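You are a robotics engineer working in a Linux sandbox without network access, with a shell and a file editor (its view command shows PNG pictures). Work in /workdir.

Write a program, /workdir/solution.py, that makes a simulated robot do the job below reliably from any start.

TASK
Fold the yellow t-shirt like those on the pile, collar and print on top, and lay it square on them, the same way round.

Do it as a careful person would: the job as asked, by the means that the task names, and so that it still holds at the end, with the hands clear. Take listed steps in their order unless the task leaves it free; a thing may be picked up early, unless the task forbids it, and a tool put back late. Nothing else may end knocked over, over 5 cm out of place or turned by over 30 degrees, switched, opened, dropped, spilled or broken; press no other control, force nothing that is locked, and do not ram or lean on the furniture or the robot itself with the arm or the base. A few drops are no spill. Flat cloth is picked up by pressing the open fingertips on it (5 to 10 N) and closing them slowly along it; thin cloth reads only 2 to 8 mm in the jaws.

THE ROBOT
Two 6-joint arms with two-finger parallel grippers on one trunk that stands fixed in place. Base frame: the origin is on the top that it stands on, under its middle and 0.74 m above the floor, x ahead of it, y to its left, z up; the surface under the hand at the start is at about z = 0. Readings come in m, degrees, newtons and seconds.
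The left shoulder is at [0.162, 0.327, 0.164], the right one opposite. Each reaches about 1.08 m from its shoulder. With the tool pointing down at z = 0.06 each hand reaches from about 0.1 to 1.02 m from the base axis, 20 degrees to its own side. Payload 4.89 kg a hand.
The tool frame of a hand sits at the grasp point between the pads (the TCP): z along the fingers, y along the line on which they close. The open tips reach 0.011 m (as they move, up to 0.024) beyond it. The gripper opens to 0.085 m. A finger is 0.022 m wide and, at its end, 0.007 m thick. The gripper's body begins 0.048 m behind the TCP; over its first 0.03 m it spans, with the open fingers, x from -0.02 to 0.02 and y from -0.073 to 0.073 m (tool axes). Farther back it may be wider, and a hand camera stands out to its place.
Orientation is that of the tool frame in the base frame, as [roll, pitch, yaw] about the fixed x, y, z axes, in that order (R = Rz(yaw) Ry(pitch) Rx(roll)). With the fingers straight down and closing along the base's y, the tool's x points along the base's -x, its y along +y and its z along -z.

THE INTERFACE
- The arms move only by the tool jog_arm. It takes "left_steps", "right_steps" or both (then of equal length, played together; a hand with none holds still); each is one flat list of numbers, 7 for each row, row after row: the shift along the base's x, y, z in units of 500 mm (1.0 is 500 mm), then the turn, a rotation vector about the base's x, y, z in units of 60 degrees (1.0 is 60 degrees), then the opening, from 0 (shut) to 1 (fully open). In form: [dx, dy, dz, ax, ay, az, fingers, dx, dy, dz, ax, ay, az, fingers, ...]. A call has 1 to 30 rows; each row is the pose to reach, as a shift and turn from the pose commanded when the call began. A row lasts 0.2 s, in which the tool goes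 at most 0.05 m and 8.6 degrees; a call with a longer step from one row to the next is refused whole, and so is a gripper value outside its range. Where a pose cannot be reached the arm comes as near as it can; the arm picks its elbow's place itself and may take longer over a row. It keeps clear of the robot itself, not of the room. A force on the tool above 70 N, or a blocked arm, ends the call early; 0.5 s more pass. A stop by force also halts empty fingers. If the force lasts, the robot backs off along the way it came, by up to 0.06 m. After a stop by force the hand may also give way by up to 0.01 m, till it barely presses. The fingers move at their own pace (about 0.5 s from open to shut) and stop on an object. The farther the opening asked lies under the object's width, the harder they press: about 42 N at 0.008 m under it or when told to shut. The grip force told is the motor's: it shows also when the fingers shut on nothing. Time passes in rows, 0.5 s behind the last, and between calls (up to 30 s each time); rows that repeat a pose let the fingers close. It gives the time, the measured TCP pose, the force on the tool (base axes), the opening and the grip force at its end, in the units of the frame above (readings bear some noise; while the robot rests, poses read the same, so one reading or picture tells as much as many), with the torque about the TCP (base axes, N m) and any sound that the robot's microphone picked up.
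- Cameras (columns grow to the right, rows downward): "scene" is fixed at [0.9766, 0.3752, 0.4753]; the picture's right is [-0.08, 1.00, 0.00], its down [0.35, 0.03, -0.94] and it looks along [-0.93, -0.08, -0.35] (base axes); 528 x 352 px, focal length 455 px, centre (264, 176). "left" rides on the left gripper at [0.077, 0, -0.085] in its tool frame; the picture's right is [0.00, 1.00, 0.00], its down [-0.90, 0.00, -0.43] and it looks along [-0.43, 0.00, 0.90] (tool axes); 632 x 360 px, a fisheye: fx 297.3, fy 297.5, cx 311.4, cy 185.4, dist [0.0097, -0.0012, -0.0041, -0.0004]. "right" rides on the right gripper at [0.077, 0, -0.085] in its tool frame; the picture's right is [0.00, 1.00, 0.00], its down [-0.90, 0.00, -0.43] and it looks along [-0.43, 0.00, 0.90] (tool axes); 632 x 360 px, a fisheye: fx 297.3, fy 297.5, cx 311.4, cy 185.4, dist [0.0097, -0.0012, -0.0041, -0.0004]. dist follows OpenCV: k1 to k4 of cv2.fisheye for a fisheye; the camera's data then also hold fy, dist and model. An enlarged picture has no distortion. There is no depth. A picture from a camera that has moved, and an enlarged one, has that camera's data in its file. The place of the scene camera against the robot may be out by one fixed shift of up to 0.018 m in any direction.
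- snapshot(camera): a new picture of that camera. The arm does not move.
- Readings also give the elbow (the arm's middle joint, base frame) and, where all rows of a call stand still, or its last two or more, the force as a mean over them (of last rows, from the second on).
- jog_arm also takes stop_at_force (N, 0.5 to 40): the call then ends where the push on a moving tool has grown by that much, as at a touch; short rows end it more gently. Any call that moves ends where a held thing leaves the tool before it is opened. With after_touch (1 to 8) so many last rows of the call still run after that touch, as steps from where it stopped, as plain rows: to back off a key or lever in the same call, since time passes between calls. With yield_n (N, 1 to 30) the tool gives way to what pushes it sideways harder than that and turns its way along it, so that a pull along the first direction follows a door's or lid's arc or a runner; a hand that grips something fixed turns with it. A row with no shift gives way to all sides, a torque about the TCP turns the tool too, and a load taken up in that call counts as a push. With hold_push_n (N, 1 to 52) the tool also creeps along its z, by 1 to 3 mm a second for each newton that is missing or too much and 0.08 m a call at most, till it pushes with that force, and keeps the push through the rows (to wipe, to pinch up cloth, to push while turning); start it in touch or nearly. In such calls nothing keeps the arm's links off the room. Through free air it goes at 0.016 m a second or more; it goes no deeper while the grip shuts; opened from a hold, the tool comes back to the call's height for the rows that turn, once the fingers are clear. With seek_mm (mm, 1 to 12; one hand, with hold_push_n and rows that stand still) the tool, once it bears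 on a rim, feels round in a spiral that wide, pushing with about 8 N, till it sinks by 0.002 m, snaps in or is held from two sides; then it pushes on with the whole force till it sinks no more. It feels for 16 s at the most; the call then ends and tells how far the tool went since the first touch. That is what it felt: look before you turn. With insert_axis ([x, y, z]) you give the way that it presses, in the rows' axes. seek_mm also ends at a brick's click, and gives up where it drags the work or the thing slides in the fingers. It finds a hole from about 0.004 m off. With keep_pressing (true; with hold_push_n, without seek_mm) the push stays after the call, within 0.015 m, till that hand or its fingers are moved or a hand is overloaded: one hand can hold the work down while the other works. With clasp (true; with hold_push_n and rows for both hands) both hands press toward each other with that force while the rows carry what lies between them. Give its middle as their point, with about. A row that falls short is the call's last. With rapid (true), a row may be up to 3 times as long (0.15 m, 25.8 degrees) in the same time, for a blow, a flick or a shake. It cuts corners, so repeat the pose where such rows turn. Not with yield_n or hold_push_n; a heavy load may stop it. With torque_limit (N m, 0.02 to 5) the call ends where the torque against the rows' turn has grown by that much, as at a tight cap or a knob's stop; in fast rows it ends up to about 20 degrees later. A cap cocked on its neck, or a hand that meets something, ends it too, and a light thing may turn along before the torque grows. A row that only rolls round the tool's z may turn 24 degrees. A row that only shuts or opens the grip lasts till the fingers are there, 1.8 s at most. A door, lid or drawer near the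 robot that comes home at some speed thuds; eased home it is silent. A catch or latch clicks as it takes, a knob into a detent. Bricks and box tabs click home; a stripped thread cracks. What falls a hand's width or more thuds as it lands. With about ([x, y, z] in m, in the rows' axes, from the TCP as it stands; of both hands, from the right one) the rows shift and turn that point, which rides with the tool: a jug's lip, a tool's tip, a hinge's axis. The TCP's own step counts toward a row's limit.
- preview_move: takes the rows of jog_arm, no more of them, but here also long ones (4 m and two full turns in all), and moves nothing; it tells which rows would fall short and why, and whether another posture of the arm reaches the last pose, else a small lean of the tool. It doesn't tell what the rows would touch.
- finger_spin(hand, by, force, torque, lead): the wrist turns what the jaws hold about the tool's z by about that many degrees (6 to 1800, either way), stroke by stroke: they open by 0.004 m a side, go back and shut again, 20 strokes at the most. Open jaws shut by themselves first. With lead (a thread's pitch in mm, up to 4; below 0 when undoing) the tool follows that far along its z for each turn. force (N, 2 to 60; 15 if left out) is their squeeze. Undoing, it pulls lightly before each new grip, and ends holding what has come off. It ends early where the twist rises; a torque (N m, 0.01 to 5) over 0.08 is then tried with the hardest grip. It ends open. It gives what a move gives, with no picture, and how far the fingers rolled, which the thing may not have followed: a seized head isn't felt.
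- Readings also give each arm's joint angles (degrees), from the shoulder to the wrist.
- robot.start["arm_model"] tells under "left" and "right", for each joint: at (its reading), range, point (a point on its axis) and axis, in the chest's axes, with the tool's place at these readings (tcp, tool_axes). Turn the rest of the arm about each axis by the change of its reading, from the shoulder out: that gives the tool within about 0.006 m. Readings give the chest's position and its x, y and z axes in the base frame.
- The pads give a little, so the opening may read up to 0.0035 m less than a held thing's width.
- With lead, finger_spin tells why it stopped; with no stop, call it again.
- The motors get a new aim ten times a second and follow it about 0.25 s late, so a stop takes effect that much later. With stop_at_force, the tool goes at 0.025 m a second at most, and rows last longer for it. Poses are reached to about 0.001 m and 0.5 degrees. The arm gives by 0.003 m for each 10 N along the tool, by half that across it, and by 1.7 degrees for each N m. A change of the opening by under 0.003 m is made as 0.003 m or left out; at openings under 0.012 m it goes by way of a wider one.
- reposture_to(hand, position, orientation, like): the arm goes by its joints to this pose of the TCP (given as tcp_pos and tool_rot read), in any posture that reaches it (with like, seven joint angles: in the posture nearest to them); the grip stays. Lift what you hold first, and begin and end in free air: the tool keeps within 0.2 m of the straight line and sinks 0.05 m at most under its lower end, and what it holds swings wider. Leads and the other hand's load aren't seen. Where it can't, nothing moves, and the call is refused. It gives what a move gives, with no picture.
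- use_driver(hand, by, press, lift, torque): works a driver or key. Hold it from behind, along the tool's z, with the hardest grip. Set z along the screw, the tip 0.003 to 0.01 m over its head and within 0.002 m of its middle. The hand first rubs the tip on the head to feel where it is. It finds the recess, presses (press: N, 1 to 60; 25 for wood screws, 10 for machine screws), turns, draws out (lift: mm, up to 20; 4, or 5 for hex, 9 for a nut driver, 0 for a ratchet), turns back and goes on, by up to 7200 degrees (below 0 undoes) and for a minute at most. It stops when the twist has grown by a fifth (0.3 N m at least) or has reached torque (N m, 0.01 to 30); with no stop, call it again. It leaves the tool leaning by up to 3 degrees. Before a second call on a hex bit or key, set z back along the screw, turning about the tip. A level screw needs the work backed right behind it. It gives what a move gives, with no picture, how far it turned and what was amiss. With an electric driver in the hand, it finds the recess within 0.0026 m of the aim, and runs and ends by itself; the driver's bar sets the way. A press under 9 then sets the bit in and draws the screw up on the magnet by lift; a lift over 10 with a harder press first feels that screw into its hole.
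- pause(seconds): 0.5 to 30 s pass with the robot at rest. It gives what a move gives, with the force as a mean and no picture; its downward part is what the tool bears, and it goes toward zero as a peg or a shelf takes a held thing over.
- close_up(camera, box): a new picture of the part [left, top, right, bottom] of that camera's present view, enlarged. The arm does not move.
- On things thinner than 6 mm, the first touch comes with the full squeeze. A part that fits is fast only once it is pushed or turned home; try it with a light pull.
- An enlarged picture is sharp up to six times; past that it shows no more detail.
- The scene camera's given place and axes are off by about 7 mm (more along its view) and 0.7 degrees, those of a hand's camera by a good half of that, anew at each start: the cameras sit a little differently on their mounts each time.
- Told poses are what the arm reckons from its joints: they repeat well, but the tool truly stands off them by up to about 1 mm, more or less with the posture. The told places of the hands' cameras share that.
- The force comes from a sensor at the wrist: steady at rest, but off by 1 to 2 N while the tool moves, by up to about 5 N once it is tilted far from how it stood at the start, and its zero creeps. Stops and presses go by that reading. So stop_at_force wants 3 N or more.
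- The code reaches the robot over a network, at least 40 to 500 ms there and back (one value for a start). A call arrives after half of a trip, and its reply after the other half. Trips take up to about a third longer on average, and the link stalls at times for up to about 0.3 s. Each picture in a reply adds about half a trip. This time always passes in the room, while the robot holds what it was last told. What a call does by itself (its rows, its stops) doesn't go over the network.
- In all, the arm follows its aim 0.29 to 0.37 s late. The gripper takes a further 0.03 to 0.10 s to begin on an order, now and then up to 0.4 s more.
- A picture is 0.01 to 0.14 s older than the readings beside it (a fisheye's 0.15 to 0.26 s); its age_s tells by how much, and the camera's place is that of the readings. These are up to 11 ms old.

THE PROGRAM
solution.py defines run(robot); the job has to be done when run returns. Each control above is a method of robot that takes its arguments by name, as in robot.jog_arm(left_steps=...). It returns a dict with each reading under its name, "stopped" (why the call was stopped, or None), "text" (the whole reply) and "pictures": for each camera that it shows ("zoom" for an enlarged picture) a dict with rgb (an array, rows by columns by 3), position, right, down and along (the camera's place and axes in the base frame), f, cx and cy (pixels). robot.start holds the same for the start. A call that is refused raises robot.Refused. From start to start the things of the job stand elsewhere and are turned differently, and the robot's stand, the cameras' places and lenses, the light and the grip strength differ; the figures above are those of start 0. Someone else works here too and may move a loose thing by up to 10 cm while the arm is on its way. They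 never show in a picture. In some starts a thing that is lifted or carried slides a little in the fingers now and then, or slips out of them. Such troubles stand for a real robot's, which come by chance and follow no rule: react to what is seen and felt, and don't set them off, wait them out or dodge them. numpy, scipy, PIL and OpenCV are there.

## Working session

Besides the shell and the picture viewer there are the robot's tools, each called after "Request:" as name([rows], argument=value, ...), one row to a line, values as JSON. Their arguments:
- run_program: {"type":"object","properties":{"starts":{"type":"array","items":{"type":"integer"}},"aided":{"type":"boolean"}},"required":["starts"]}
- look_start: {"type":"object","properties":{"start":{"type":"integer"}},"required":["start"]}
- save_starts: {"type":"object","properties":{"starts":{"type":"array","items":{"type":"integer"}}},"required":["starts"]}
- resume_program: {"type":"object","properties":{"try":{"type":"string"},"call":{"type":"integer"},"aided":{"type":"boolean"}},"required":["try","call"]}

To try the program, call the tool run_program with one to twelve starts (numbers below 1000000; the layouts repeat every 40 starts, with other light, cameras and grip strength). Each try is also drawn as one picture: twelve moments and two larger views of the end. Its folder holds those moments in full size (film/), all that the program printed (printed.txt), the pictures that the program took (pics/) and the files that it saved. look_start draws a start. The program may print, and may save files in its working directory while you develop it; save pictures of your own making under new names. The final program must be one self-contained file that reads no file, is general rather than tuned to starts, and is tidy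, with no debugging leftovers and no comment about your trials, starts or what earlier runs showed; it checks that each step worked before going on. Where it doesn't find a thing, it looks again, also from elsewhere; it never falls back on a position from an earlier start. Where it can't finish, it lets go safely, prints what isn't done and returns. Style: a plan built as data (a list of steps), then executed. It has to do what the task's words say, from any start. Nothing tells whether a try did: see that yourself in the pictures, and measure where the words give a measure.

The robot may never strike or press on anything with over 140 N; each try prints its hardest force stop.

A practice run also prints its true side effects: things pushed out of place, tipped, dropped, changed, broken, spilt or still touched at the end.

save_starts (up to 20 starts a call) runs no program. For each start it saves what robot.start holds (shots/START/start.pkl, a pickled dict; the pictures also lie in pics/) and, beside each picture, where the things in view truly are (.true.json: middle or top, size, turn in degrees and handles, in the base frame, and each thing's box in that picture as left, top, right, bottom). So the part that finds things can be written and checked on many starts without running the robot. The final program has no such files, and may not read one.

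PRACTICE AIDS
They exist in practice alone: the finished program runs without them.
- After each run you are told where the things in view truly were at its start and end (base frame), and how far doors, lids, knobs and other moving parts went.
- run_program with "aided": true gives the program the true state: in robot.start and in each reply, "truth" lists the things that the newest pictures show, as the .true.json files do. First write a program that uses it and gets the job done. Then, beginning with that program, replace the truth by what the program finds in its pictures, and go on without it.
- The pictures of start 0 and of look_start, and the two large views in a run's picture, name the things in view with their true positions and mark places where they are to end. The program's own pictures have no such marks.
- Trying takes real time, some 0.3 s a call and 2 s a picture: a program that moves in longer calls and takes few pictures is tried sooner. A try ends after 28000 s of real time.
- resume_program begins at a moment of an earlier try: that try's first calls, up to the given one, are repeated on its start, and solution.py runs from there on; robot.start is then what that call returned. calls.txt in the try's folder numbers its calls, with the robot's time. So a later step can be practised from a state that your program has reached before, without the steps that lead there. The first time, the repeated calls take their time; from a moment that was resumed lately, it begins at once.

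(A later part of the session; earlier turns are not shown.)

View /workdir/dev/v.png

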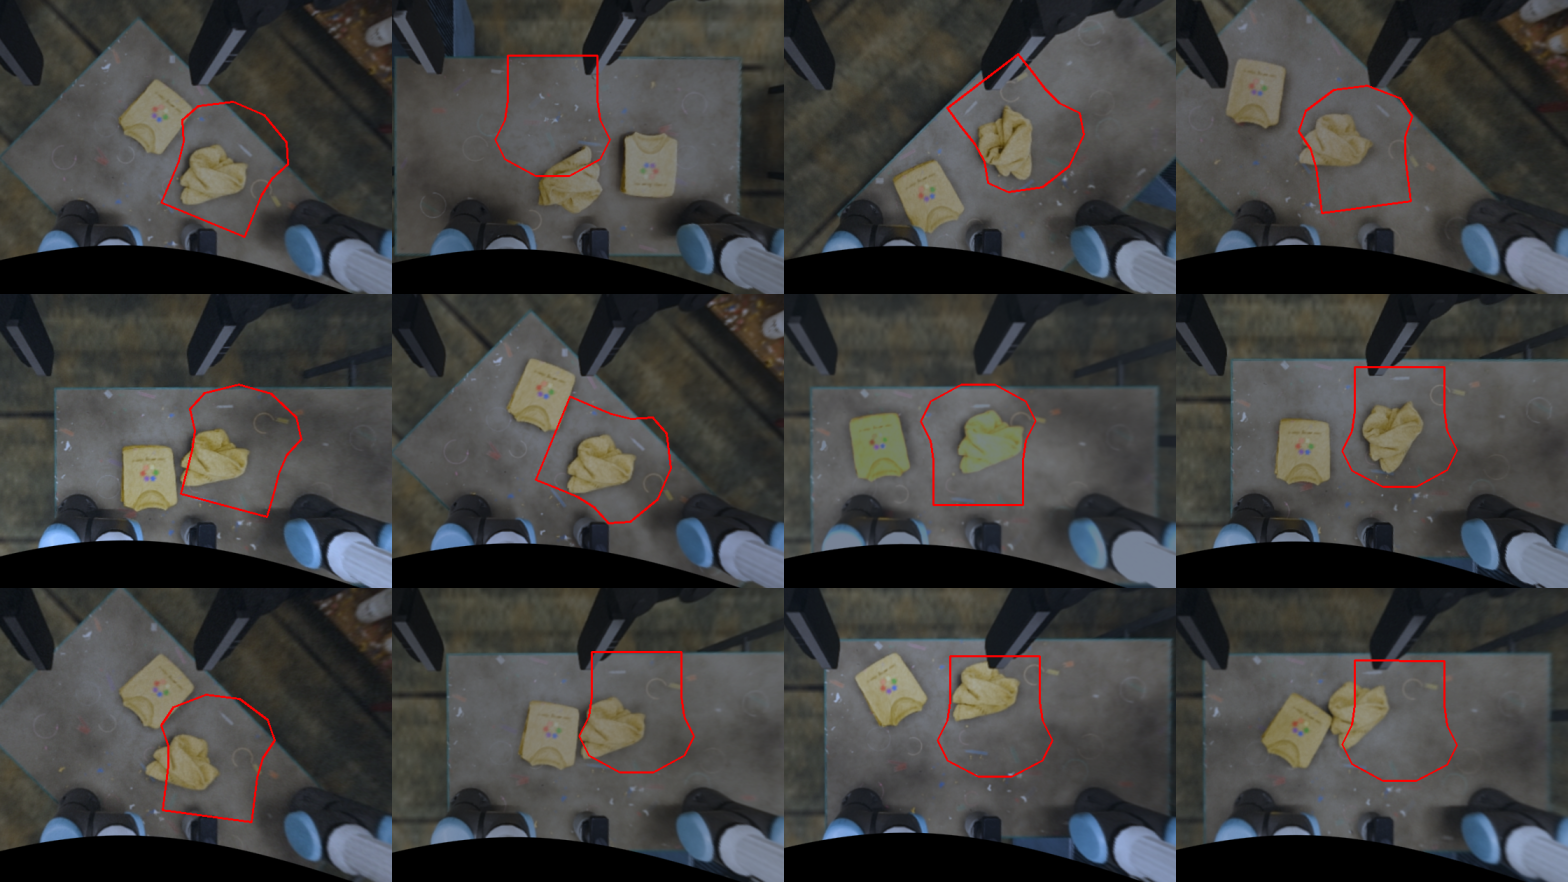

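```bash
cd /workdir; ls; ls dev; wc -l dev/*.py solution.py; cat solution.py
```

```text
dev
pics
runs
shots
solution.py
start0
__pycache__
dev.py
fake.py
job.py
kin.py
lib.py
mont.py
motion.py
sheet0.png
sheet0.py
sheet1.png
sheet2.png
sheet3.png
side.py
stroke.py
t1.py
t2.py
t3.py
t4.py
t5.py
t6.py
t7.py
t8.py
truth.py
v.png
v2.png
vision.py
x.py
   25 dev/dev.py
   21 dev/fake.py
  253 dev/job.py
   28 dev/kin.py
  105 dev/lib.py
   13 dev/mont.py
  193 dev/motion.py
   17 dev/sheet0.py
    3 dev/side.py
  167 dev/stroke.py
   12 dev/t1.py
   43 dev/t2.py
   33 dev/t3.py
   10 dev/t4.py
   14 dev/t5.py
   15 dev/t6.py
   10 dev/t7.py
   10 dev/t8.py
    6 dev/truth.py
  276 dev/vision.py
   77 dev/x.py
   27 solution.py
 1358 total
import sys,os,traceback; sys.path.insert(0,'/workdir/dev')
from job import *
def run(robot):
    k=dev.start(); pol=(k//40)%3
    try:
        j=Job(robot); j.survey(); last=None
        for it in range(7):
            c=j.look(); idx,fac=c.corners(); P=c.outline[idx]; T=dev.T
            ok=(j.table.outside(P)<-0.0)&(j.pile.outside(P)>0.04); P,fac=P[ok],fac[ok]
            D=norm(P[:,None]-P); pair=None; hem=False
            if T and it>=2:
                d=norm(P[:,None]-np.array(T['own_corners'])[:2,:2]); i=d.argmin(0)
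                if d.min(0).max()<0.045 and D[i[0],i[1]]>0.13: pair=i; hem=True
            if pair is None:
                if last is None or pol==0: S=D
                else:
                    t=norm(P[:,None]-last).min(-1)
                    S=(t[:,None]+t+np.minimum(D,0.3)*1.2)*(D>0.14) if pol==1 else D*(t>t.max()-0.01)[:,None]
                pair=np.array(np.unravel_index(S.argmax(),S.shape))
            E,F=P[pair],fac[pair]
            if hem and D[pair[0],pair[1]]>0.24:
                u=unit(E[1]-E[0]); n=across(u)*np.sign(dot(across(u),E.mean(0)-c.centre)); E=E+np.array([u,-u])*0.018; F=np.full(2,bearing(n))
            dev.show(c,E); dev.log('ACT',hem,E,F)
            if j.spread(E,F,0.028,(0,) if hem else (0,1),hem,0.33 if hem else 0.52):
                last=np.array([j.expected[0],j.expected[1]])
        j.look()
    except Exception: traceback.print_exc(file=sys.stdout)
```

```bash
cd /workdir/dev; cat motion.py stroke.py
```

```text
import numpy as np
from scipy.spatial.transform import Rotation

# ---------------------------------------------------------------- arms
# A hand's pose is [x, y, z, yaw, pitch, roll, opening]; a "frame" stacks the left and the right pose.
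HANDS = ("left", "right")
SIDE = np.array([1.0, -1.0])
X, Y, Z, YAW, PITCH, ROLL, GRIP = range(7)
UP = np.array([0.0, 0.0, 1.0])
BASES = np.array([[0.06, 0.42, 0.164], [0.06, -0.42, 0.164]])
JAW_SPAN = 0.085
# Capsules: base, shoulder, upper arm, elbow, forearm, two wrist links, hand, knuckles, camera, fingers.
LINK_RADIUS = np.array([0.07, 0.06, 0.06, 0.065, 0.04, 0.04, 0.04, 0.04, 0.028, 0.025, 0.018])
MAST = np.array([[[0.0, 0.0, 0.0], [-0.03, 0.0, 0.0]], [[0.0, 0.0, 0.09], [-0.05, 0.0, 1.0]]])
MAST_RADIUS = np.array([0.05, 0.035])
SELF_PAIRS = np.array([(i, j) for i in range(6, 11) for j in range(3)]).T
KEEP_CLEAR = 0.028


def dot(a, b):
    return np.sum(a * b, -1)


def norm(v):
    return np.sqrt(dot(v, v))


def unit(v):
    return v / np.maximum(norm(v), 1e-9)[..., None]


def heading(degrees):
    a = np.radians(degrees)
    return np.stack([np.cos(a), np.sin(a)], -1)


def bearing(v):
    return np.degrees(np.arctan2(v[..., 1], v[..., 0]))


def wrap(degrees, period=360.0):
    return (degrees + period / 2) % period - period / 2


def across(v):
    """The vector turned a quarter turn to its left."""
    return np.stack([-v[..., 1], v[..., 0]], -1)


def tool_axes(pose):
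    """The tool's axes as the columns of a matrix; pitch tips the fingers forward, roll to the left."""
    cy, cp, cr = np.moveaxis(np.cos(np.radians(pose[..., YAW:GRIP])), -1, 0)
    sy, sp, sr = np.moveaxis(np.sin(np.radians(pose[..., YAW:GRIP])), -1, 0)
    ahead, left = np.stack([cy, sy, 0 * cy], -1), np.stack([-sy, cy, 0 * cy], -1)
    y = cr[..., None] * left + sr[..., None] * UP
    down = sr[..., None] * left - cr[..., None] * UP
    z = cp[..., None] * down + sp[..., None] * ahead
    return np.stack([np.cross(y, z), y, z], -1)


def tip_reach(opening):
    """How far the fingertips stand beyond the TCP."""
    return np.interp(opening, [0, 0.25, 0.5, 0.75, 1], [0.0238, 0.0238, 0.022, 0.0174, 0.0102])


def segment_gap(a0, a1, b0, b1):
    u, v, w = a1 - a0, b1 - b0, a0 - b0
    uu, uv, vv, uw, vw = dot(u, u), dot(u, v), dot(v, v), dot(u, w), dot(v, w)
    s = np.clip((uv * vw - vv * uw) / np.maximum(uu * vv - uv * uv, 1e-12), 0, 1)
    t = np.clip((uv * s + vw) / vv, 0, 1)
    s = np.clip((uv * t - uw) / uu, 0, 1)
    return norm(w + s[..., None] * u - t[..., None] * v)


def arm_links(frames):
    """Both arms' capsules (starts, ends) and how far they stay inside their joint limits (as metres)."""
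    axes, tcp, side = tool_axes(frames), frames[..., :3], SIDE[:, None]
    x, y, z = axes[..., 0], axes[..., 1], axes[..., 2]
    wrist = tcp - 0.242 * z
    radius = norm((wrist - BASES)[..., :2])
    azimuth = bearing(wrist - BASES) + SIDE * np.degrees(np.arcsin(np.minimum(0.134 / radius, 1)))
    out = np.concatenate([heading(azimuth), 0 * radius[..., None]], -1)
    inward = side * np.cross(out, UP)
    link = unit(side * np.cross(inward, z))
    fore_end = wrist - 0.1 * link - 0.127 * inward
    r, h = dot(fore_end - BASES, out), fore_end[..., 2] - BASES[:, 2]
    span = np.hypot(r, h)
    bend = np.arccos(np.clip((span ** 2 - 0.425 ** 2 - 0.392 ** 2) / (2 * 0.425 * 0.392), -1, 1))
    lean = np.arctan2(r, h) - np.arctan2(0.392 * np.sin(bend), 0.425 + 0.392 * np.cos(bend))
    elbow = BASES + 0.425 * (np.sin(lean)[..., None] * out + np.cos(lean)[..., None] * UP)
    twist = np.degrees(np.arctan2(dot(y, link), -dot(x, link)))
    twist = azimuth - frames[..., YAW] + wrap(twist - azimuth + frames[..., YAW])
    base, half = BASES + 0 * tcp, 0.025 + 0.025 * frames[..., GRIP:]
    knuckle, camera = tcp - 0.06 * z, tcp - 0.095 * z + 0.075 * x
    links = [(base - 0.164 * UP, base), (base, base + 0.158 * inward),
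             (base + 0.138 * inward, elbow + 0.138 * inward), (elbow + 0.027 * inward, elbow + 0.147 * inward),
             (elbow, fore_end), (fore_end - 0.02 * inward, fore_end + 0.12 * inward),
             (wrist - 0.11 * link, wrist + 0.01 * link), (wrist - 0.02 * z, tcp - 0.09 * z),
             (knuckle - half * y, knuckle + half * y), (camera - 0.01 * y, camera + 0.01 * y),
             (tcp - 0.05 * z, tcp + 0.012 * z)]
    slack = np.min([0.805 - span, span - 0.15, radius - 0.15, (168 - abs(twist)) / 500,
                    (np.degrees(lean) + 49) / 500, (0.9 - abs(dot(inward, z))) / 5], 0)
    return np.stack([a for a, _ in links], -2), np.stack([b for _, b in links], -2), slack


def margins(frames):
    """For each frame the room that the left arm has, that the right arm has, and that is left between them."""
    a, b, slack = arm_links(frames)
    i, j = SELF_PAIRS
    own = segment_gap(a[..., i, :], b[..., i, :], a[..., j, :], b[..., j, :]) - LINK_RADIUS[i] - LINK_RADIUS[j]
    mast = segment_gap(a[..., 2:, None, :], b[..., 2:, None, :], *MAST) - LINK_RADIUS[2:, None] - MAST_RADIUS
    table = np.minimum(a, b)[..., 4:10, 2] - LINK_RADIUS[4:10]
    other = segment_gap(a[..., 0, :, None, :], b[..., 0, :, None, :], a[..., 1, None, :, :], b[..., 1, None, :, :])
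    other = (other - LINK_RADIUS[:, None] - LINK_RADIUS).min((-1, -2))
    alone = np.min([slack, own.min(-1) - KEEP_CLEAR, mast.min((-1, -2)) - KEEP_CLEAR, table.min(-1) - 0.01], 0)
    return np.concatenate([alone, other[..., None] - KEEP_CLEAR], -1)


def clearance(frames):
    return margins(frames).min(-1)


def rows_through(frames, step, turn=None):
    """Frames in straight steps no longer than step (m) and turn (degrees), without the first."""
    turn = turn or step * 165
    rows = []
    for a, b in zip(frames[:-1], frames[1:]):
        d = b - a
        n = int(np.ceil(max(norm(d[:, :3]).max() / step, norm(d[:, YAW:GRIP]).max() / turn, 1) - 1e-6))
        rows += [a + d * (k + 1) / n for k in range(n)]
    return np.array(rows)


class Blocked(Exception):
    """A motion did not get where it was meant to."""


class Arms:
    def __init__(self, robot):
        self.robot = robot
        self.reply = robot.start
        self.frame = np.zeros((2, 7))
        self.frame[:, GRIP] = [0.0 if self.read(h, "grip_force") > 5 else min(self.read(h, "gripper_width") / JAW_SPAN, 1)
                               for h in (0, 1)]
        self.resync()

    def read(self, hand, name):
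        return np.array(self.reply[f"{HANDS[hand]}_{name}"], float)

    def resync(self):
        """Takes the measured poses as the commanded ones."""
        for h in (0, 1):
            axes = Rotation.from_euler("xyz", self.read(h, "tool_rot"), degrees=True).as_matrix()
            y = axes[:, 1]
            yaw = bearing(y) - 90
            ahead = np.append(heading(yaw), 0)
            near = bearing(self.read(h, "tcp_pos") - BASES[h]) + 15 * SIDE[h]
            near = self.frame[h, YAW] if self.frame[h, :3].any() else near
            pitch = np.degrees(np.arcsin(np.clip(axes[:, 2] @ ahead, -1, 1)))
            self.frame[h, :GRIP] = [*self.read(h, "tcp_pos"), near + wrap(yaw - near), pitch, np.degrees(np.arcsin(y[2]))]

    def steps(self, rows):
        shift = (rows[..., :3] - self.frame[:, :3]) / 0.5
        turn = tool_axes(rows) @ np.swapaxes(tool_axes(self.frame), -1, -2)
        turn = Rotation.from_matrix(turn.reshape(-1, 3, 3)).as_rotvec(degrees=True).reshape(shift.shape) / 60
        flat = np.concatenate([shift, turn, np.clip(rows[..., GRIP:], 0, 1)], -1)
        return {f"{name}_steps": flat[:, h].ravel().round(5).tolist() for h, name in enumerate(HANDS)}

    def play(self, rows, **options):
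        """Plays rows; True if the hands got to the last one."""
        rows = np.asarray(rows)
        while len(rows):
            turned = abs(rows[:30, :, YAW] - self.frame[:, YAW]).max(-1) > 150
            n = turned.argmax() if turned.any() else 30
            part, rows = rows[:n], rows[n:]
            self.reply = self.robot.jog_arm(**self.steps(part), **options)
            self.frame = part[-1].copy()
            self.trace()
            off = max(norm(self.read(h, "tcp_pos") - self.frame[h, :3]) for h in (0, 1))
            if self.reply["stopped"] or "out of reach" in self.reply["text"] or off > 0.025:
                self.resync()
                return False
        return True

    def move(self, frames, step=0.048, **options):
        rows = rows_through([self.frame, *frames], step)
        if not self.play(rows, **options, **({"rapid": True} if step > 0.05 else {})):
            raise Blocked(self.reply["stopped"] or "a hand fell short")

    def trace(self):
        import time
        self.t0 = getattr(self, 't0', time.time()); r = self.reply
        print(f"  [{time.time()-self.t0:.0f}s t={r['time_s']}]", *[f"{h[0]}:{np.round(r[h+'_tcp_pos'],3).tolist()} F{r[h+'_wrist_force']} w{r[h+'_gripper_width']} g{r[h+'_grip_force']}" for h in HANDS], (r['stopped'] or '')[:90], *[l for l in r['text'].split('\n') if 'reach' in l or 'sound' in l or 'hear' in l], flush=True)
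from motion import *
from itertools import product

# ---------------------------------------------------------------- strokes
# A stroke is a list of marks. A mark says for one or two grips where the fingertips are, which way the outer
# finger lies from the inner one (facing), how far the fingers lean that way, their gap, and how far they may tilt.
FACING, LEAN, GAP, FREE = 3, 4, 5, 6
TILTS = np.array(list(product((0, -12, 12, -24, 24, -36, 36, -48, 48), (0, -15, 15, -30, 30, -45, 45))), float)
PARKED = np.array([[0.30, 0.62, 0.42, 30, 0, 0, 1], [0.30, -0.62, 0.42, -30, 0, 0, 1]], float)


def mark(places, height, facing, lean=0.0, gap=0.0, free=48.0):
    m = np.zeros((len(places), 7))
    m[:, :2] = places
    for column, value in zip((Z, FACING, LEAN, GAP, FREE), (height, facing, lean, gap, free)):
        m[:, column] = value
    return m


def hand_poses(marks, turn, tilts):
    """The poses that put a hand's lowest fingertip on the marks, with the hand turned by a multiple of 180 degrees."""
    shape = np.broadcast_shapes(marks.shape[:-1], tilts.shape[:-1], np.shape(turn))
    pose = np.zeros(shape + (7,))
    pose[..., YAW] = marks[..., FACING] - 90 + turn
    pose[..., PITCH] = tilts[..., 0]
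    pose[..., ROLL] = (marks[..., LEAN] + tilts[..., 1]) * np.cos(np.radians(turn))
    pose[..., GRIP] = marks[..., GAP] / JAW_SPAN
    axes = tool_axes(pose)
    pose[..., :3] = marks[..., :3] - axes[..., 2] * tip_reach(pose[..., GRIP])[..., None]
    pose[..., Z] += 0.009 * abs(axes[..., 2, 0]) + (marks[..., GAP] / 2 + 0.004) * abs(axes[..., 2, 1])
    return pose


def hand_turns(marks, hand):
    """The two half-turn choices that keep a hand's last joint nearest to the middle of its range."""
    wish = bearing(marks[..., :2] - BASES[hand, :2]) + 20 * SIDE[hand] - (marks[..., FACING] - 90)
    low = np.floor((wish.max(-1) + wish.min(-1)) / 360) * 180
    return low, low + 180


def crowding(frames):
    return (np.maximum(0.015 - margins(frames), 0) ** 2).sum(-1) * 1e4


def best_tilts(frames, hand, marks, turn):
    """Dynamic programming over the tilts of one hand along a stroke, with the other hand's poses as they are."""
    options = np.repeat(frames[:, None], len(TILTS), 1)
    options[:, :, hand] = hand_poses(marks[:, None], turn, TILTS)
    free = marks[:, FREE, None]
    banned = (abs(TILTS[:, 0]) > free) | (abs(TILTS[:, 1]) > 3 * (free - 24)) & (TILTS[:, 1] != 0)
    cost = crowding(options) + dot(TILTS, TILTS) / free ** 2 * 0.3 + 1e6 * banned
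    change = ((TILTS[:, None] - TILTS) ** 2).sum(-1) * 2e-5
    lengths = norm(np.diff(marks[:, :3], axis=0)) + 1e-4
    total, came_from = cost[0], []
    for length, here in zip(lengths, cost[1:]):
        ways = total[:, None] + change * (1 / length + 1e3 * (length < 0.02))
        came_from.append(ways.argmin(0))
        total = ways.min(0) + here
    picks = [total.argmin()]
    for back in came_from[::-1]:
        picks.insert(0, back[picks[0]])
    return options[np.arange(len(picks)), picks]


def upright_frames(stroke, hands, turns):
    frames = np.zeros(stroke.shape[:-2] + (2, 7)) + PARKED
    for k, h in enumerate(hands):
        frames[..., h, :] = hand_poses(stroke[..., k, :], np.asarray(turns[k])[..., None], np.zeros(2))
    return frames


def choices(stroke, orders=((0, 1), (1, 0))):
    """Every choice of hands and of their half turns for a stroke."""
    return [(hands, turns) for hands in orders
            for turns in product(*[hand_turns(stroke[..., k, :], h) for k, h in enumerate(hands)])]


class Way:
    """A stroke done with given hands and half turns, the hands tilted where they need it."""

    def __init__(self, stroke, hands, turns):
        self.marks, self.hands, self.turns = stroke, hands, turns
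        self.frames = upright_frames(stroke, hands, turns)
        if clearance(self.frames).min() < 0.012:
            for k in list(range(len(hands))) * len(hands):
                self.frames = best_tilts(self.frames, hands[k], stroke[:, k], turns[k])
        rows = rows_through(self.frames, 0.06)
        self.room = clearance(rows).min()
        self.cost = crowding(rows).max() + np.mean(self.frames[..., PITCH] ** 2) / 400


def best_way(strokes, orders=((0, 1), (1, 0))):
    """The easiest way to do any one of the strokes."""
    options = [(stroke, *choice) for stroke in map(np.array, strokes) for choice in choices(stroke, orders)]
    options.sort(key=lambda option: np.sqrt(crowding(upright_frames(*option))).mean())
    ways = []
    for option in options:
        ways.append(Way(*option))
        if min(way.cost for way in ways) < 0.3 * len(ways):
            break
    return min(ways, key=lambda way: way.cost)


def placed(marks, origins, angles):
    """Marks given in a frame of their own, set down at each of many origins and bearings."""
    out = np.repeat(np.array(marks)[None], len(angles), 0)
    ahead = heading(angles)[:, None, None]
    out[..., :2] = origins[:, None, None] + out[..., X, None] * ahead + out[..., Y, None] * across(ahead)
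    out[..., FACING] += angles[:, None, None]
    return out


def pinch_marks(edges, facing, depth=0.034, outside=0.005, height=0.0):
    """Marks that come down across an edge and shut toward the inner finger, which stays where it lands."""
    inner = edges - heading(facing) * np.reshape(depth, (-1, 1))
    wide = np.asarray(depth) + outside

    def at(share, z, free=24):
        gap = wide * share
        return mark(inner + heading(facing) * np.reshape(gap / 2, (-1, 1)), height + z, facing, 0, gap, free)
    return [at(1, 0.12, 36), at(1, 0.04), at(1, 0.012)] + [at(share, 0.0005) for share in (1, 0.8, 0.6, 0.4, 0.2, 0, 0)]


def release_marks(held, way):
    """Marks that open a little and draw the fingers off the cloth along the way given."""
    marks = []
    for along, up, gap in ((0.003, 0.001, 0.012), (0.007, 0.002, 0.024), (0.014, 0.005, 0.024), (0.03, 0.02, 0.024),
                           (0.04, 0.06, 0.024), (0.04, 0.12, 0.024)):
        marks.append(mark(held[:, :2] + heading(way) * along, held[:, Z] + up, held[:, FACING], held[:, LEAN], gap, 36))
    return marks


def turn_over_marks(held, reach, land, lean=30.0, arch=0.8):
    """Marks that carry the held edge over in an arch, inward by twice the reach."""
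    inward = -heading(held[:, FACING]) * np.reshape(reach, (-1, 1))
    return [mark(held[:, :2] + inward * (1 - np.cos(t)), arch * np.asarray(reach) * np.sin(t) + land * t / np.pi,
                 held[:, FACING], lean * max(2 * t / np.pi - 1, 0), free=36)
            for t in np.radians([20, 45, 70, 90, 110, 135, 160, 180])]


def duration(frames):
    d = np.diff(frames, axis=0)
    return np.maximum(norm(d[..., :3]), norm(d[..., YAW:GRIP]) / 165).max(-1).sum()


def route(start, goal):
    """The quickest clear way through free air from one frame to another, as a list of frames."""
    random = np.random.default_rng(0)
    routes = [[goal]]
    for _ in range(150):
        stops = []
        for _ in range(random.integers(1, 3)):
            stop = start + (goal - start) * random.choice([0, 0.5, 1], (2, 1))
            for h in np.flatnonzero(random.random(2) < 0.5):
                azimuth = SIDE[h] * random.uniform(-60, 30)
                stop[h, :3] = [*BASES[h, :2] + heading(azimuth) * random.uniform(0.3, 0.5), random.uniform(0.15, 0.45)]
                stop[h, PITCH:GRIP] = 0
            stops.append(stop)
        routes.append(stops + [goal])
    routes.sort(key=lambda r: duration([start] + r) + 0.05 * len(r))
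    enough = min(0.005, clearance(np.array([start, goal])).min() - 0.002)
    rooms = []
    for r in routes:
        rooms.append(clearance(rows_through([start] + r, 0.04)).min())
        if rooms[-1] >= enough:
            return r
    return routes[np.argmax(rooms)]
```

```bash
cd /workdir/dev; cat vision.py
```

```text
import cv2
from scipy import ndimage
from scipy.optimize import least_squares, minimize
from stroke import *

# ---------------------------------------------------------------- pictures
CAMERA_IN_TOOL = np.array([0.077, 0.0, -0.085])
# The blue, purple, green and red dot of the print: place (toward the collar, to its left) and tint against the cloth.
PRINT_DOTS = 0.0215 * heading(np.array([30.0, -30.0, 90.0, -90.0]))
PRINT_TINTS = unit(np.array([[-0.46, 0.87], [0.22, 0.92], [-0.65, -0.38], [0.62, 0.08]]))
PRINT_BEHIND_MIDDLE = 0.020
PILE_HALF = np.array([0.112, 0.091])
PILE_TOP = 0.038


class Grid:
    """A raster on the table: columns run along x, rows along y."""

    def __init__(self, centre, half, step):
        self.step, self.origin = step, np.asarray(centre, float) - half
        columns, rows = np.ceil(2 * np.broadcast_to(half, 2) / step).astype(int)
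        self.points = self.place(np.stack(np.meshgrid(np.arange(columns), np.arange(rows)), -1))

    def place(self, pixels):
        return self.origin + self.step * np.asarray(pixels, float)

    def sample(self, image, places):
        column, row = np.moveaxis((places - self.origin) / self.step, -1, 0)
        return ndimage.map_coordinates(np.asarray(image, np.float32), [row, column], order=1, mode="nearest")


class Box:
    """A rectangle on the table; its first axis has the given bearing."""

    def __init__(self, centre, angle, half):
        self.centre, self.angle, self.half = np.asarray(centre, float), angle, np.asarray(half, float)
        self.axes = np.array([heading(angle), heading(angle + 90)])

    def local(self, places):
        return (places - self.centre) @ self.axes.T

    def place(self, local):
        return self.centre + np.asarray(local, float) @ self.axes

    def outside(self, places):
        """How far places lie outside the box (below zero: inside)."""
        return (abs(self.local(places)) - self.half).max(-1)


class Picture:
    def __init__(self, data, hand):
        self.data, self.hand = data, hand
        self.told_axes = np.stack([data["right"], data["down"], data["along"]], -1)

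    def camera(self, mounts):
        """The camera's place and axes, given the shift and turn of each camera on its mount."""
        shift, turn = mounts[self.hand].reshape(2, 3)
        return self.data["position"] + self.told_axes @ shift, self.told_axes @ Rotation.from_rotvec(turn).as_matrix()

    def pixels(self, mounts, places, height):
        position, axes = self.camera(mounts)
        x, y, z = np.moveaxis((places - position[:2]) @ axes[:2] + (height - position[2]) * axes[2], -1, 0)
        scale = 1 / np.maximum(z, 1e-6)
        if self.data.get("model") == "fisheye":
            off_axis = np.hypot(x, y) + 1e-9
            angle = np.minimum(np.arctan2(off_axis, z), 1.4)
            scale = angle * np.polyval([*self.data["dist"][::-1], 1], angle ** 2) / off_axis
        return np.stack([self.data["cx"] + self.data["f"] * x * scale,
                         self.data["cy"] + self.data.get("fy", self.data["f"]) * y * scale], -1)

    def from_above(self, mounts, grid, height=0.0):
        """The picture drawn on the grid, as if all that it shows lay at this height; black where it shows nothing."""
        pixels = np.clip(self.pixels(mounts, grid.points, height), -9, 9999).astype(np.float32)
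        return cv2.remap(self.data["rgb"], pixels, None, cv2.INTER_LINEAR).astype(np.float32)


def blur(image, sigma):
    return cv2.GaussianBlur(np.asarray(image, np.float32), (0, 0), sigma)


def disc(radius):
    return cv2.getStructuringElement(cv2.MORPH_ELLIPSE, (2 * radius + 1,) * 2)


def yellowness(image):
    return (0.4 * image[..., 0] + 0.6 * image[..., 1] - image[..., 2]) * (image[..., 0] > 0.8 * image[..., 1])


def balanced(image, where):
    """The image with its colours relative to that of the bare table, which fills much of the given part."""
    colours = image[where & (image.min(-1) > 10)][::7]
    colours = colours[colours[:, 2] > 0.55 * np.percentile(colours[:, 2], 85)]
    warmth = colours[:, 1] / colours[:, 2]
    return image / np.median(colours[abs(warmth / np.percentile(warmth, 30) - 1) < 0.04], 0)


def find_table(images, grid):
    """The table top as a box, from the teal line round its rim; None where too little of that line shows."""
    line = 0
    for image in images:
        image = balanced(image, norm(grid.points - (0.22, 0)) < 0.25) + 0.1
        teal = np.minimum(image[..., 1], 1.1 * image[..., 2]) / image[..., 0]
        ridge = cv2.morphologyEx(blur(teal, 0.7), cv2.MORPH_TOPHAT, disc(4))
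        line = line + ((ridge > 0.1) & (teal > 1.1) & (image[..., 1] > 0.5))
    places, weights = grid.points[line > 0], np.minimum(line[line > 0], 3) / 3
    edges = np.arange(0.04, 1.3, 0.004)
    angles = np.arange(0, 90, 0.5)[:, None] + [0, 90, 180, 270]
    votes = np.array([np.histogram(places @ way, edges, weights=weights)[0] for way in heading(angles.ravel())])
    votes = ndimage.gaussian_filter1d(votes, 1, axis=-1).reshape(*angles.shape, -1)
    votes = (votes - ndimage.median_filter(votes, (1, 1, 21))) * grid.step
    best = votes.max(-1).sum(-1).argmax()
    seen = votes[best].max(-1) > 0.1
    if seen.sum() < 2:
        return None
    far = np.where(seen, edges[votes[best].argmax(-1)] + 0.002, np.where(heading(angles[best])[:, 0] < 0.3, 0.6, 0.4))
    middle = (far[:2] - far[2:]) / 2 @ heading(angles[best, :2])
    return Box(middle, angles[best, 0], (far[:2] + far[2:]) / 2)


def find_mounts(pictures, images, grid, table):
    """Each hand camera's true seat on its mount, from where the table's marks show in different pictures."""
    layers, pairs = [], []
    top = table.outside(grid.points) < -0.01
    for image in images:
        image = balanced(image, top)
        grey = blur(image.mean(-1), 0.7) + 0.05
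        plain = top & (yellowness(blur(image, 2)) < 0.12) & (abs(np.log(blur(grey, 4))) < 0.45)
        plain = cv2.erode(plain.astype(np.uint8), disc(12))
        layers.append((np.clip(128 + 400 * (grey / blur(grey, 5) - 1), 0, 255).astype(np.uint8), plain))
    for i, j in zip(*np.triu_indices(len(images), 1)):
        marks = cv2.goodFeaturesToTrack(layers[i][0], 60, 0.03, 10, mask=layers[i][1] & layers[j][1])
        if marks is not None:
            there, found, _ = cv2.calcOpticalFlowPyrLK(layers[i][0], layers[j][0], marks, None, maxLevel=2)
            back = cv2.calcOpticalFlowPyrLK(layers[j][0], layers[i][0], there, None, maxLevel=2)[0]
            good = (found > 0) & (norm(back - marks) < 0.3) & (norm(there - marks) * grid.step < 0.03)
            pairs.append(((i, grid.place(marks[good])), (j, grid.place(there[good]))))

    def corrected(mounts, index, places):
        picture = pictures[index]
        rays = (np.pad(places, ((0, 0), (0, 1))) - picture.data["position"]) @ picture.told_axes
        position, axes = picture.camera(mounts)
        rays = rays @ axes.T
        return position[:2] - rays[:, :2] * position[2] / rays[:, 2:]

    def misfit(values):
        mounts = values.reshape(2, 6) * np.repeat([0.004, 0.007], 3)
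        return np.concatenate([values / 2] + [(corrected(mounts, *a) - corrected(mounts, *b)).ravel() / 0.001
                                              for a, b in pairs])
    values = least_squares(misfit, np.zeros(12), loss="soft_l1").x
    fit = least_squares(misfit, values, loss="cauchy")
    find_mounts.info = (len(fit.fun) // 2, np.median(abs(misfit(np.zeros(12)))), np.median(abs(fit.fun)))
    return fit.x.reshape(2, 6) * np.repeat([0.004, 0.007], 3)


def tints(image, grid):
    """How much each spot stands out from its surroundings in the tint of each dot of the print."""
    logs = np.log(image + 0.1)
    chroma = np.stack([logs[..., 0] - logs[..., 1], logs[..., 2] - logs[..., 1]], -1)
    return np.moveaxis((blur(chroma, 0.003 / grid.step) - blur(chroma, 0.016 / grid.step)) @ PRINT_TINTS.T, -1, 0)


def find_prints(image, grid, where):
    """The prints that show, each as the box that a folded shirt with this print would fill."""
    maps = tints(image, grid)

    def strengths(centre, angle):
        dots = centre[..., None, :] + PRINT_DOTS @ np.stack([heading(angle), heading(angle + 90)], -2)
        return np.stack([grid.sample(maps[k], np.atleast_2d(dots[..., k, :])) for k in range(4)], -1)

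    blue = maps[0] * where
    peaks = (blue == ndimage.maximum_filter(blue, int(0.03 / grid.step))) & (blue > 0.1)
    angles, found = np.arange(0, 360, 10.0), []
    for spot in grid.points[peaks][np.argsort(-blue[peaks])[:25]]:
        centres = spot - 0.0215 * heading(angles + 30)
        weakest = strengths(centres, angles).min(-1)
        if weakest.max() > 0.04:
            start = np.append(centres[weakest.argmax()] * 1000, angles[weakest.argmax()])
            fit = minimize(lambda v: -strengths(v[:2] / 1000, v[2]).sum(), start, method="Nelder-Mead",
                           options={"initial_simplex": start + 3 * np.eye(4, 3), "xatol": 0.1}).x
            if strengths(fit[:2] / 1000, fit[2]).min() > 0.06:
                found.append(Box(fit[:2] / 1000 + PRINT_BEHIND_MIDDLE * heading(fit[2]), wrap(fit[2]), PILE_HALF))
    return found


def cloth_mask(image, grid, table):
    """Where yellow cloth shows, its print included; past the table's rim it must stand out from the floor."""
    image, outside = blur(image, 0.8), table.outside(grid.points)
    yellow = yellowness(image)
    sure = (outside < 0) & (yellow > 0.15)
    if not sure.any():
        return sure
    level, light = np.median(yellow[sure]), np.median(image[sure, 1])
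    mask = (yellow > max(0.42 * level, 0.1)) & ((outside < 0) | (outside < 0.1) & (image[..., 1] > 0.65 * light))
    mask = cv2.morphologyEx(mask.astype(np.uint8), cv2.MORPH_OPEN, disc(max(round(0.003 / grid.step), 1)))
    return ndimage.binary_fill_holes(mask)


def find_pile(image, grid, table):
    """The top shirt of the pile: a print in the midst of a patch of cloth of a folded shirt's size."""
    image = balanced(image, table.outside(grid.points) < 0)
    cloth, best, best_fit = cloth_mask(image, grid, table), None, 0.5
    for box in find_prints(image, grid, cloth):
        outside = box.outside(grid.points)
        filled, ringed = cloth[outside < -0.02].mean(), cloth[abs(outside - 0.03) < 0.01].mean()
        if filled > 0.95 and 1 - ringed > best_fit:
            best, best_fit = box, 1 - ringed
    return best


class Cloth:
    """The loose shirt as seen from above: its mask, and its outline in even steps, counter-clockwise."""
    STEP = 0.002

    def __init__(self, image, grid, mask):
        self.image, self.grid, self.mask = image, grid, mask
        self.area, self.centre = mask.sum() * grid.step ** 2, grid.points[mask].mean(0)
        rim = max(cv2.findContours(mask.astype(np.uint8), cv2.RETR_EXTERNAL, cv2.CHAIN_APPROX_NONE)[0], key=len)
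        rim = rim if cv2.contourArea(rim, oriented=True) > 0 else rim[::-1]
        rim = ndimage.gaussian_filter1d(grid.place(rim[:, 0]), 2, axis=0, mode="wrap")
        run = np.cumsum(norm(rim - np.roll(rim, 1, 0)))
        even = np.arange(0, run[-1], self.STEP)
        self.outline = np.stack([np.interp(even, run, rim[:, k], period=run[-1]) for k in (0, 1)], -1)

    def corners(self):
        """The outline's convex corners: their indices, and the bearings in which they point."""
        ahead, behind = (unit(np.roll(self.outline, n, 0) - self.outline) for n in (-15, 15))
        turn = wrap(bearing(ahead) - bearing(-behind))
        index = np.flatnonzero((turn == ndimage.maximum_filter1d(turn, 25, mode="wrap")) & (turn > 30))
        return index, bearing(-behind[index]) + turn[index] / 2 - 90


def find_cloth(image, grid, table, hidden):
    """The largest patch of yellow cloth on the table, apart from the hidden places; None if there is none."""
    outside = table.outside(grid.points)
    image = balanced(image, outside < 0)
    labels, count = ndimage.label(cloth_mask(image, grid, table) & ~hidden)
    sizes = np.bincount(labels[outside < 0], minlength=count + 2)[1:]
    return Cloth(image, grid, labels == sizes.argmax() + 1) if sizes.max() * grid.step ** 2 > 0.008 else None


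def hidden_share(frames, hand, places):
    """The share of places on the table that a hand's camera cannot see in each frame."""
    axes, tcp = tool_axes(frames[..., hand, :]), frames[..., hand, None, :3]
    camera = tcp + (axes @ CAMERA_IN_TOOL)[..., None, :]
    targets = np.pad(places, ((0, 0), (0, 1)))
    x, y, z = np.moveaxis((targets - camera) @ axes, -1, 0)
    down, along = -0.9 * x - 0.43 * z, -0.43 * x + 0.9 * z
    off_axis = np.hypot(y, down)
    column, row = np.degrees(np.arctan2(off_axis, along)) / off_axis * np.array([abs(y), down])
    hidden = (column > 55) | (abs(row) > 33) | (row > 8 - np.maximum(column - 30, 0) / 3) & (column > 15)
    a, b, _ = arm_links(frames)
    for h, links in ((hand, slice(0, 5)), (1 - hand, slice(0, 11))):
        gaps = segment_gap(camera[..., None, :], targets[:, None], a[..., h, None, links, :], b[..., h, None, links, :])
        hidden |= (gaps < LINK_RADIUS[links] + 0.01).any(-1)
    return hidden.mean(-1)


def viewpoint(places, now):
    """The hand and the frame from which to look at places on the table: all in sight, and from right above."""
    middle, best = (places.min(0) + places.max(0)) / 2, []
    for hand in (0, 1):
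        azimuth, frames, slants = bearing(middle - BASES[hand, :2]), [], []
        for back, turn, height, (reach, swing) in product((0, 0.08, 0.16, 0.26, -0.1), range(-90, 91, 30), (0.52, 0.45),
                                                          ((0.3, 40), (0.3, 85), (0.36, 0))):
            frame, yaw = PARKED.copy(), azimuth + turn
            swing *= SIDE[1 - hand]
            frame[1 - hand, [X, Y, YAW]] = [*BASES[1 - hand, :2] + reach * heading(swing), swing]
            pitch = -20 + 90 * back * np.cos(np.radians(turn))
            frame[hand] = [*middle - back * heading(azimuth) + 0.1 * heading(yaw), height, yaw, pitch, 0, 1]
            frames.append(frame)
            slants.append(abs(back) + 0.52 - height)
        frames = np.array(frames)
        effort = norm(frames[..., :3] - now[:, :3]).max(-1) + abs(frames[..., YAW] - now[:, YAW]).max(-1) / 165
        cost = 20 * hidden_share(frames, hand, places) + 6 * np.array(slants) + 0.5 * effort + 5 * crowding(frames)
        best.append((cost.min(), hand, frames[cost.argmin()]))
    return min(best, key=lambda option: option[0])[1:]
```

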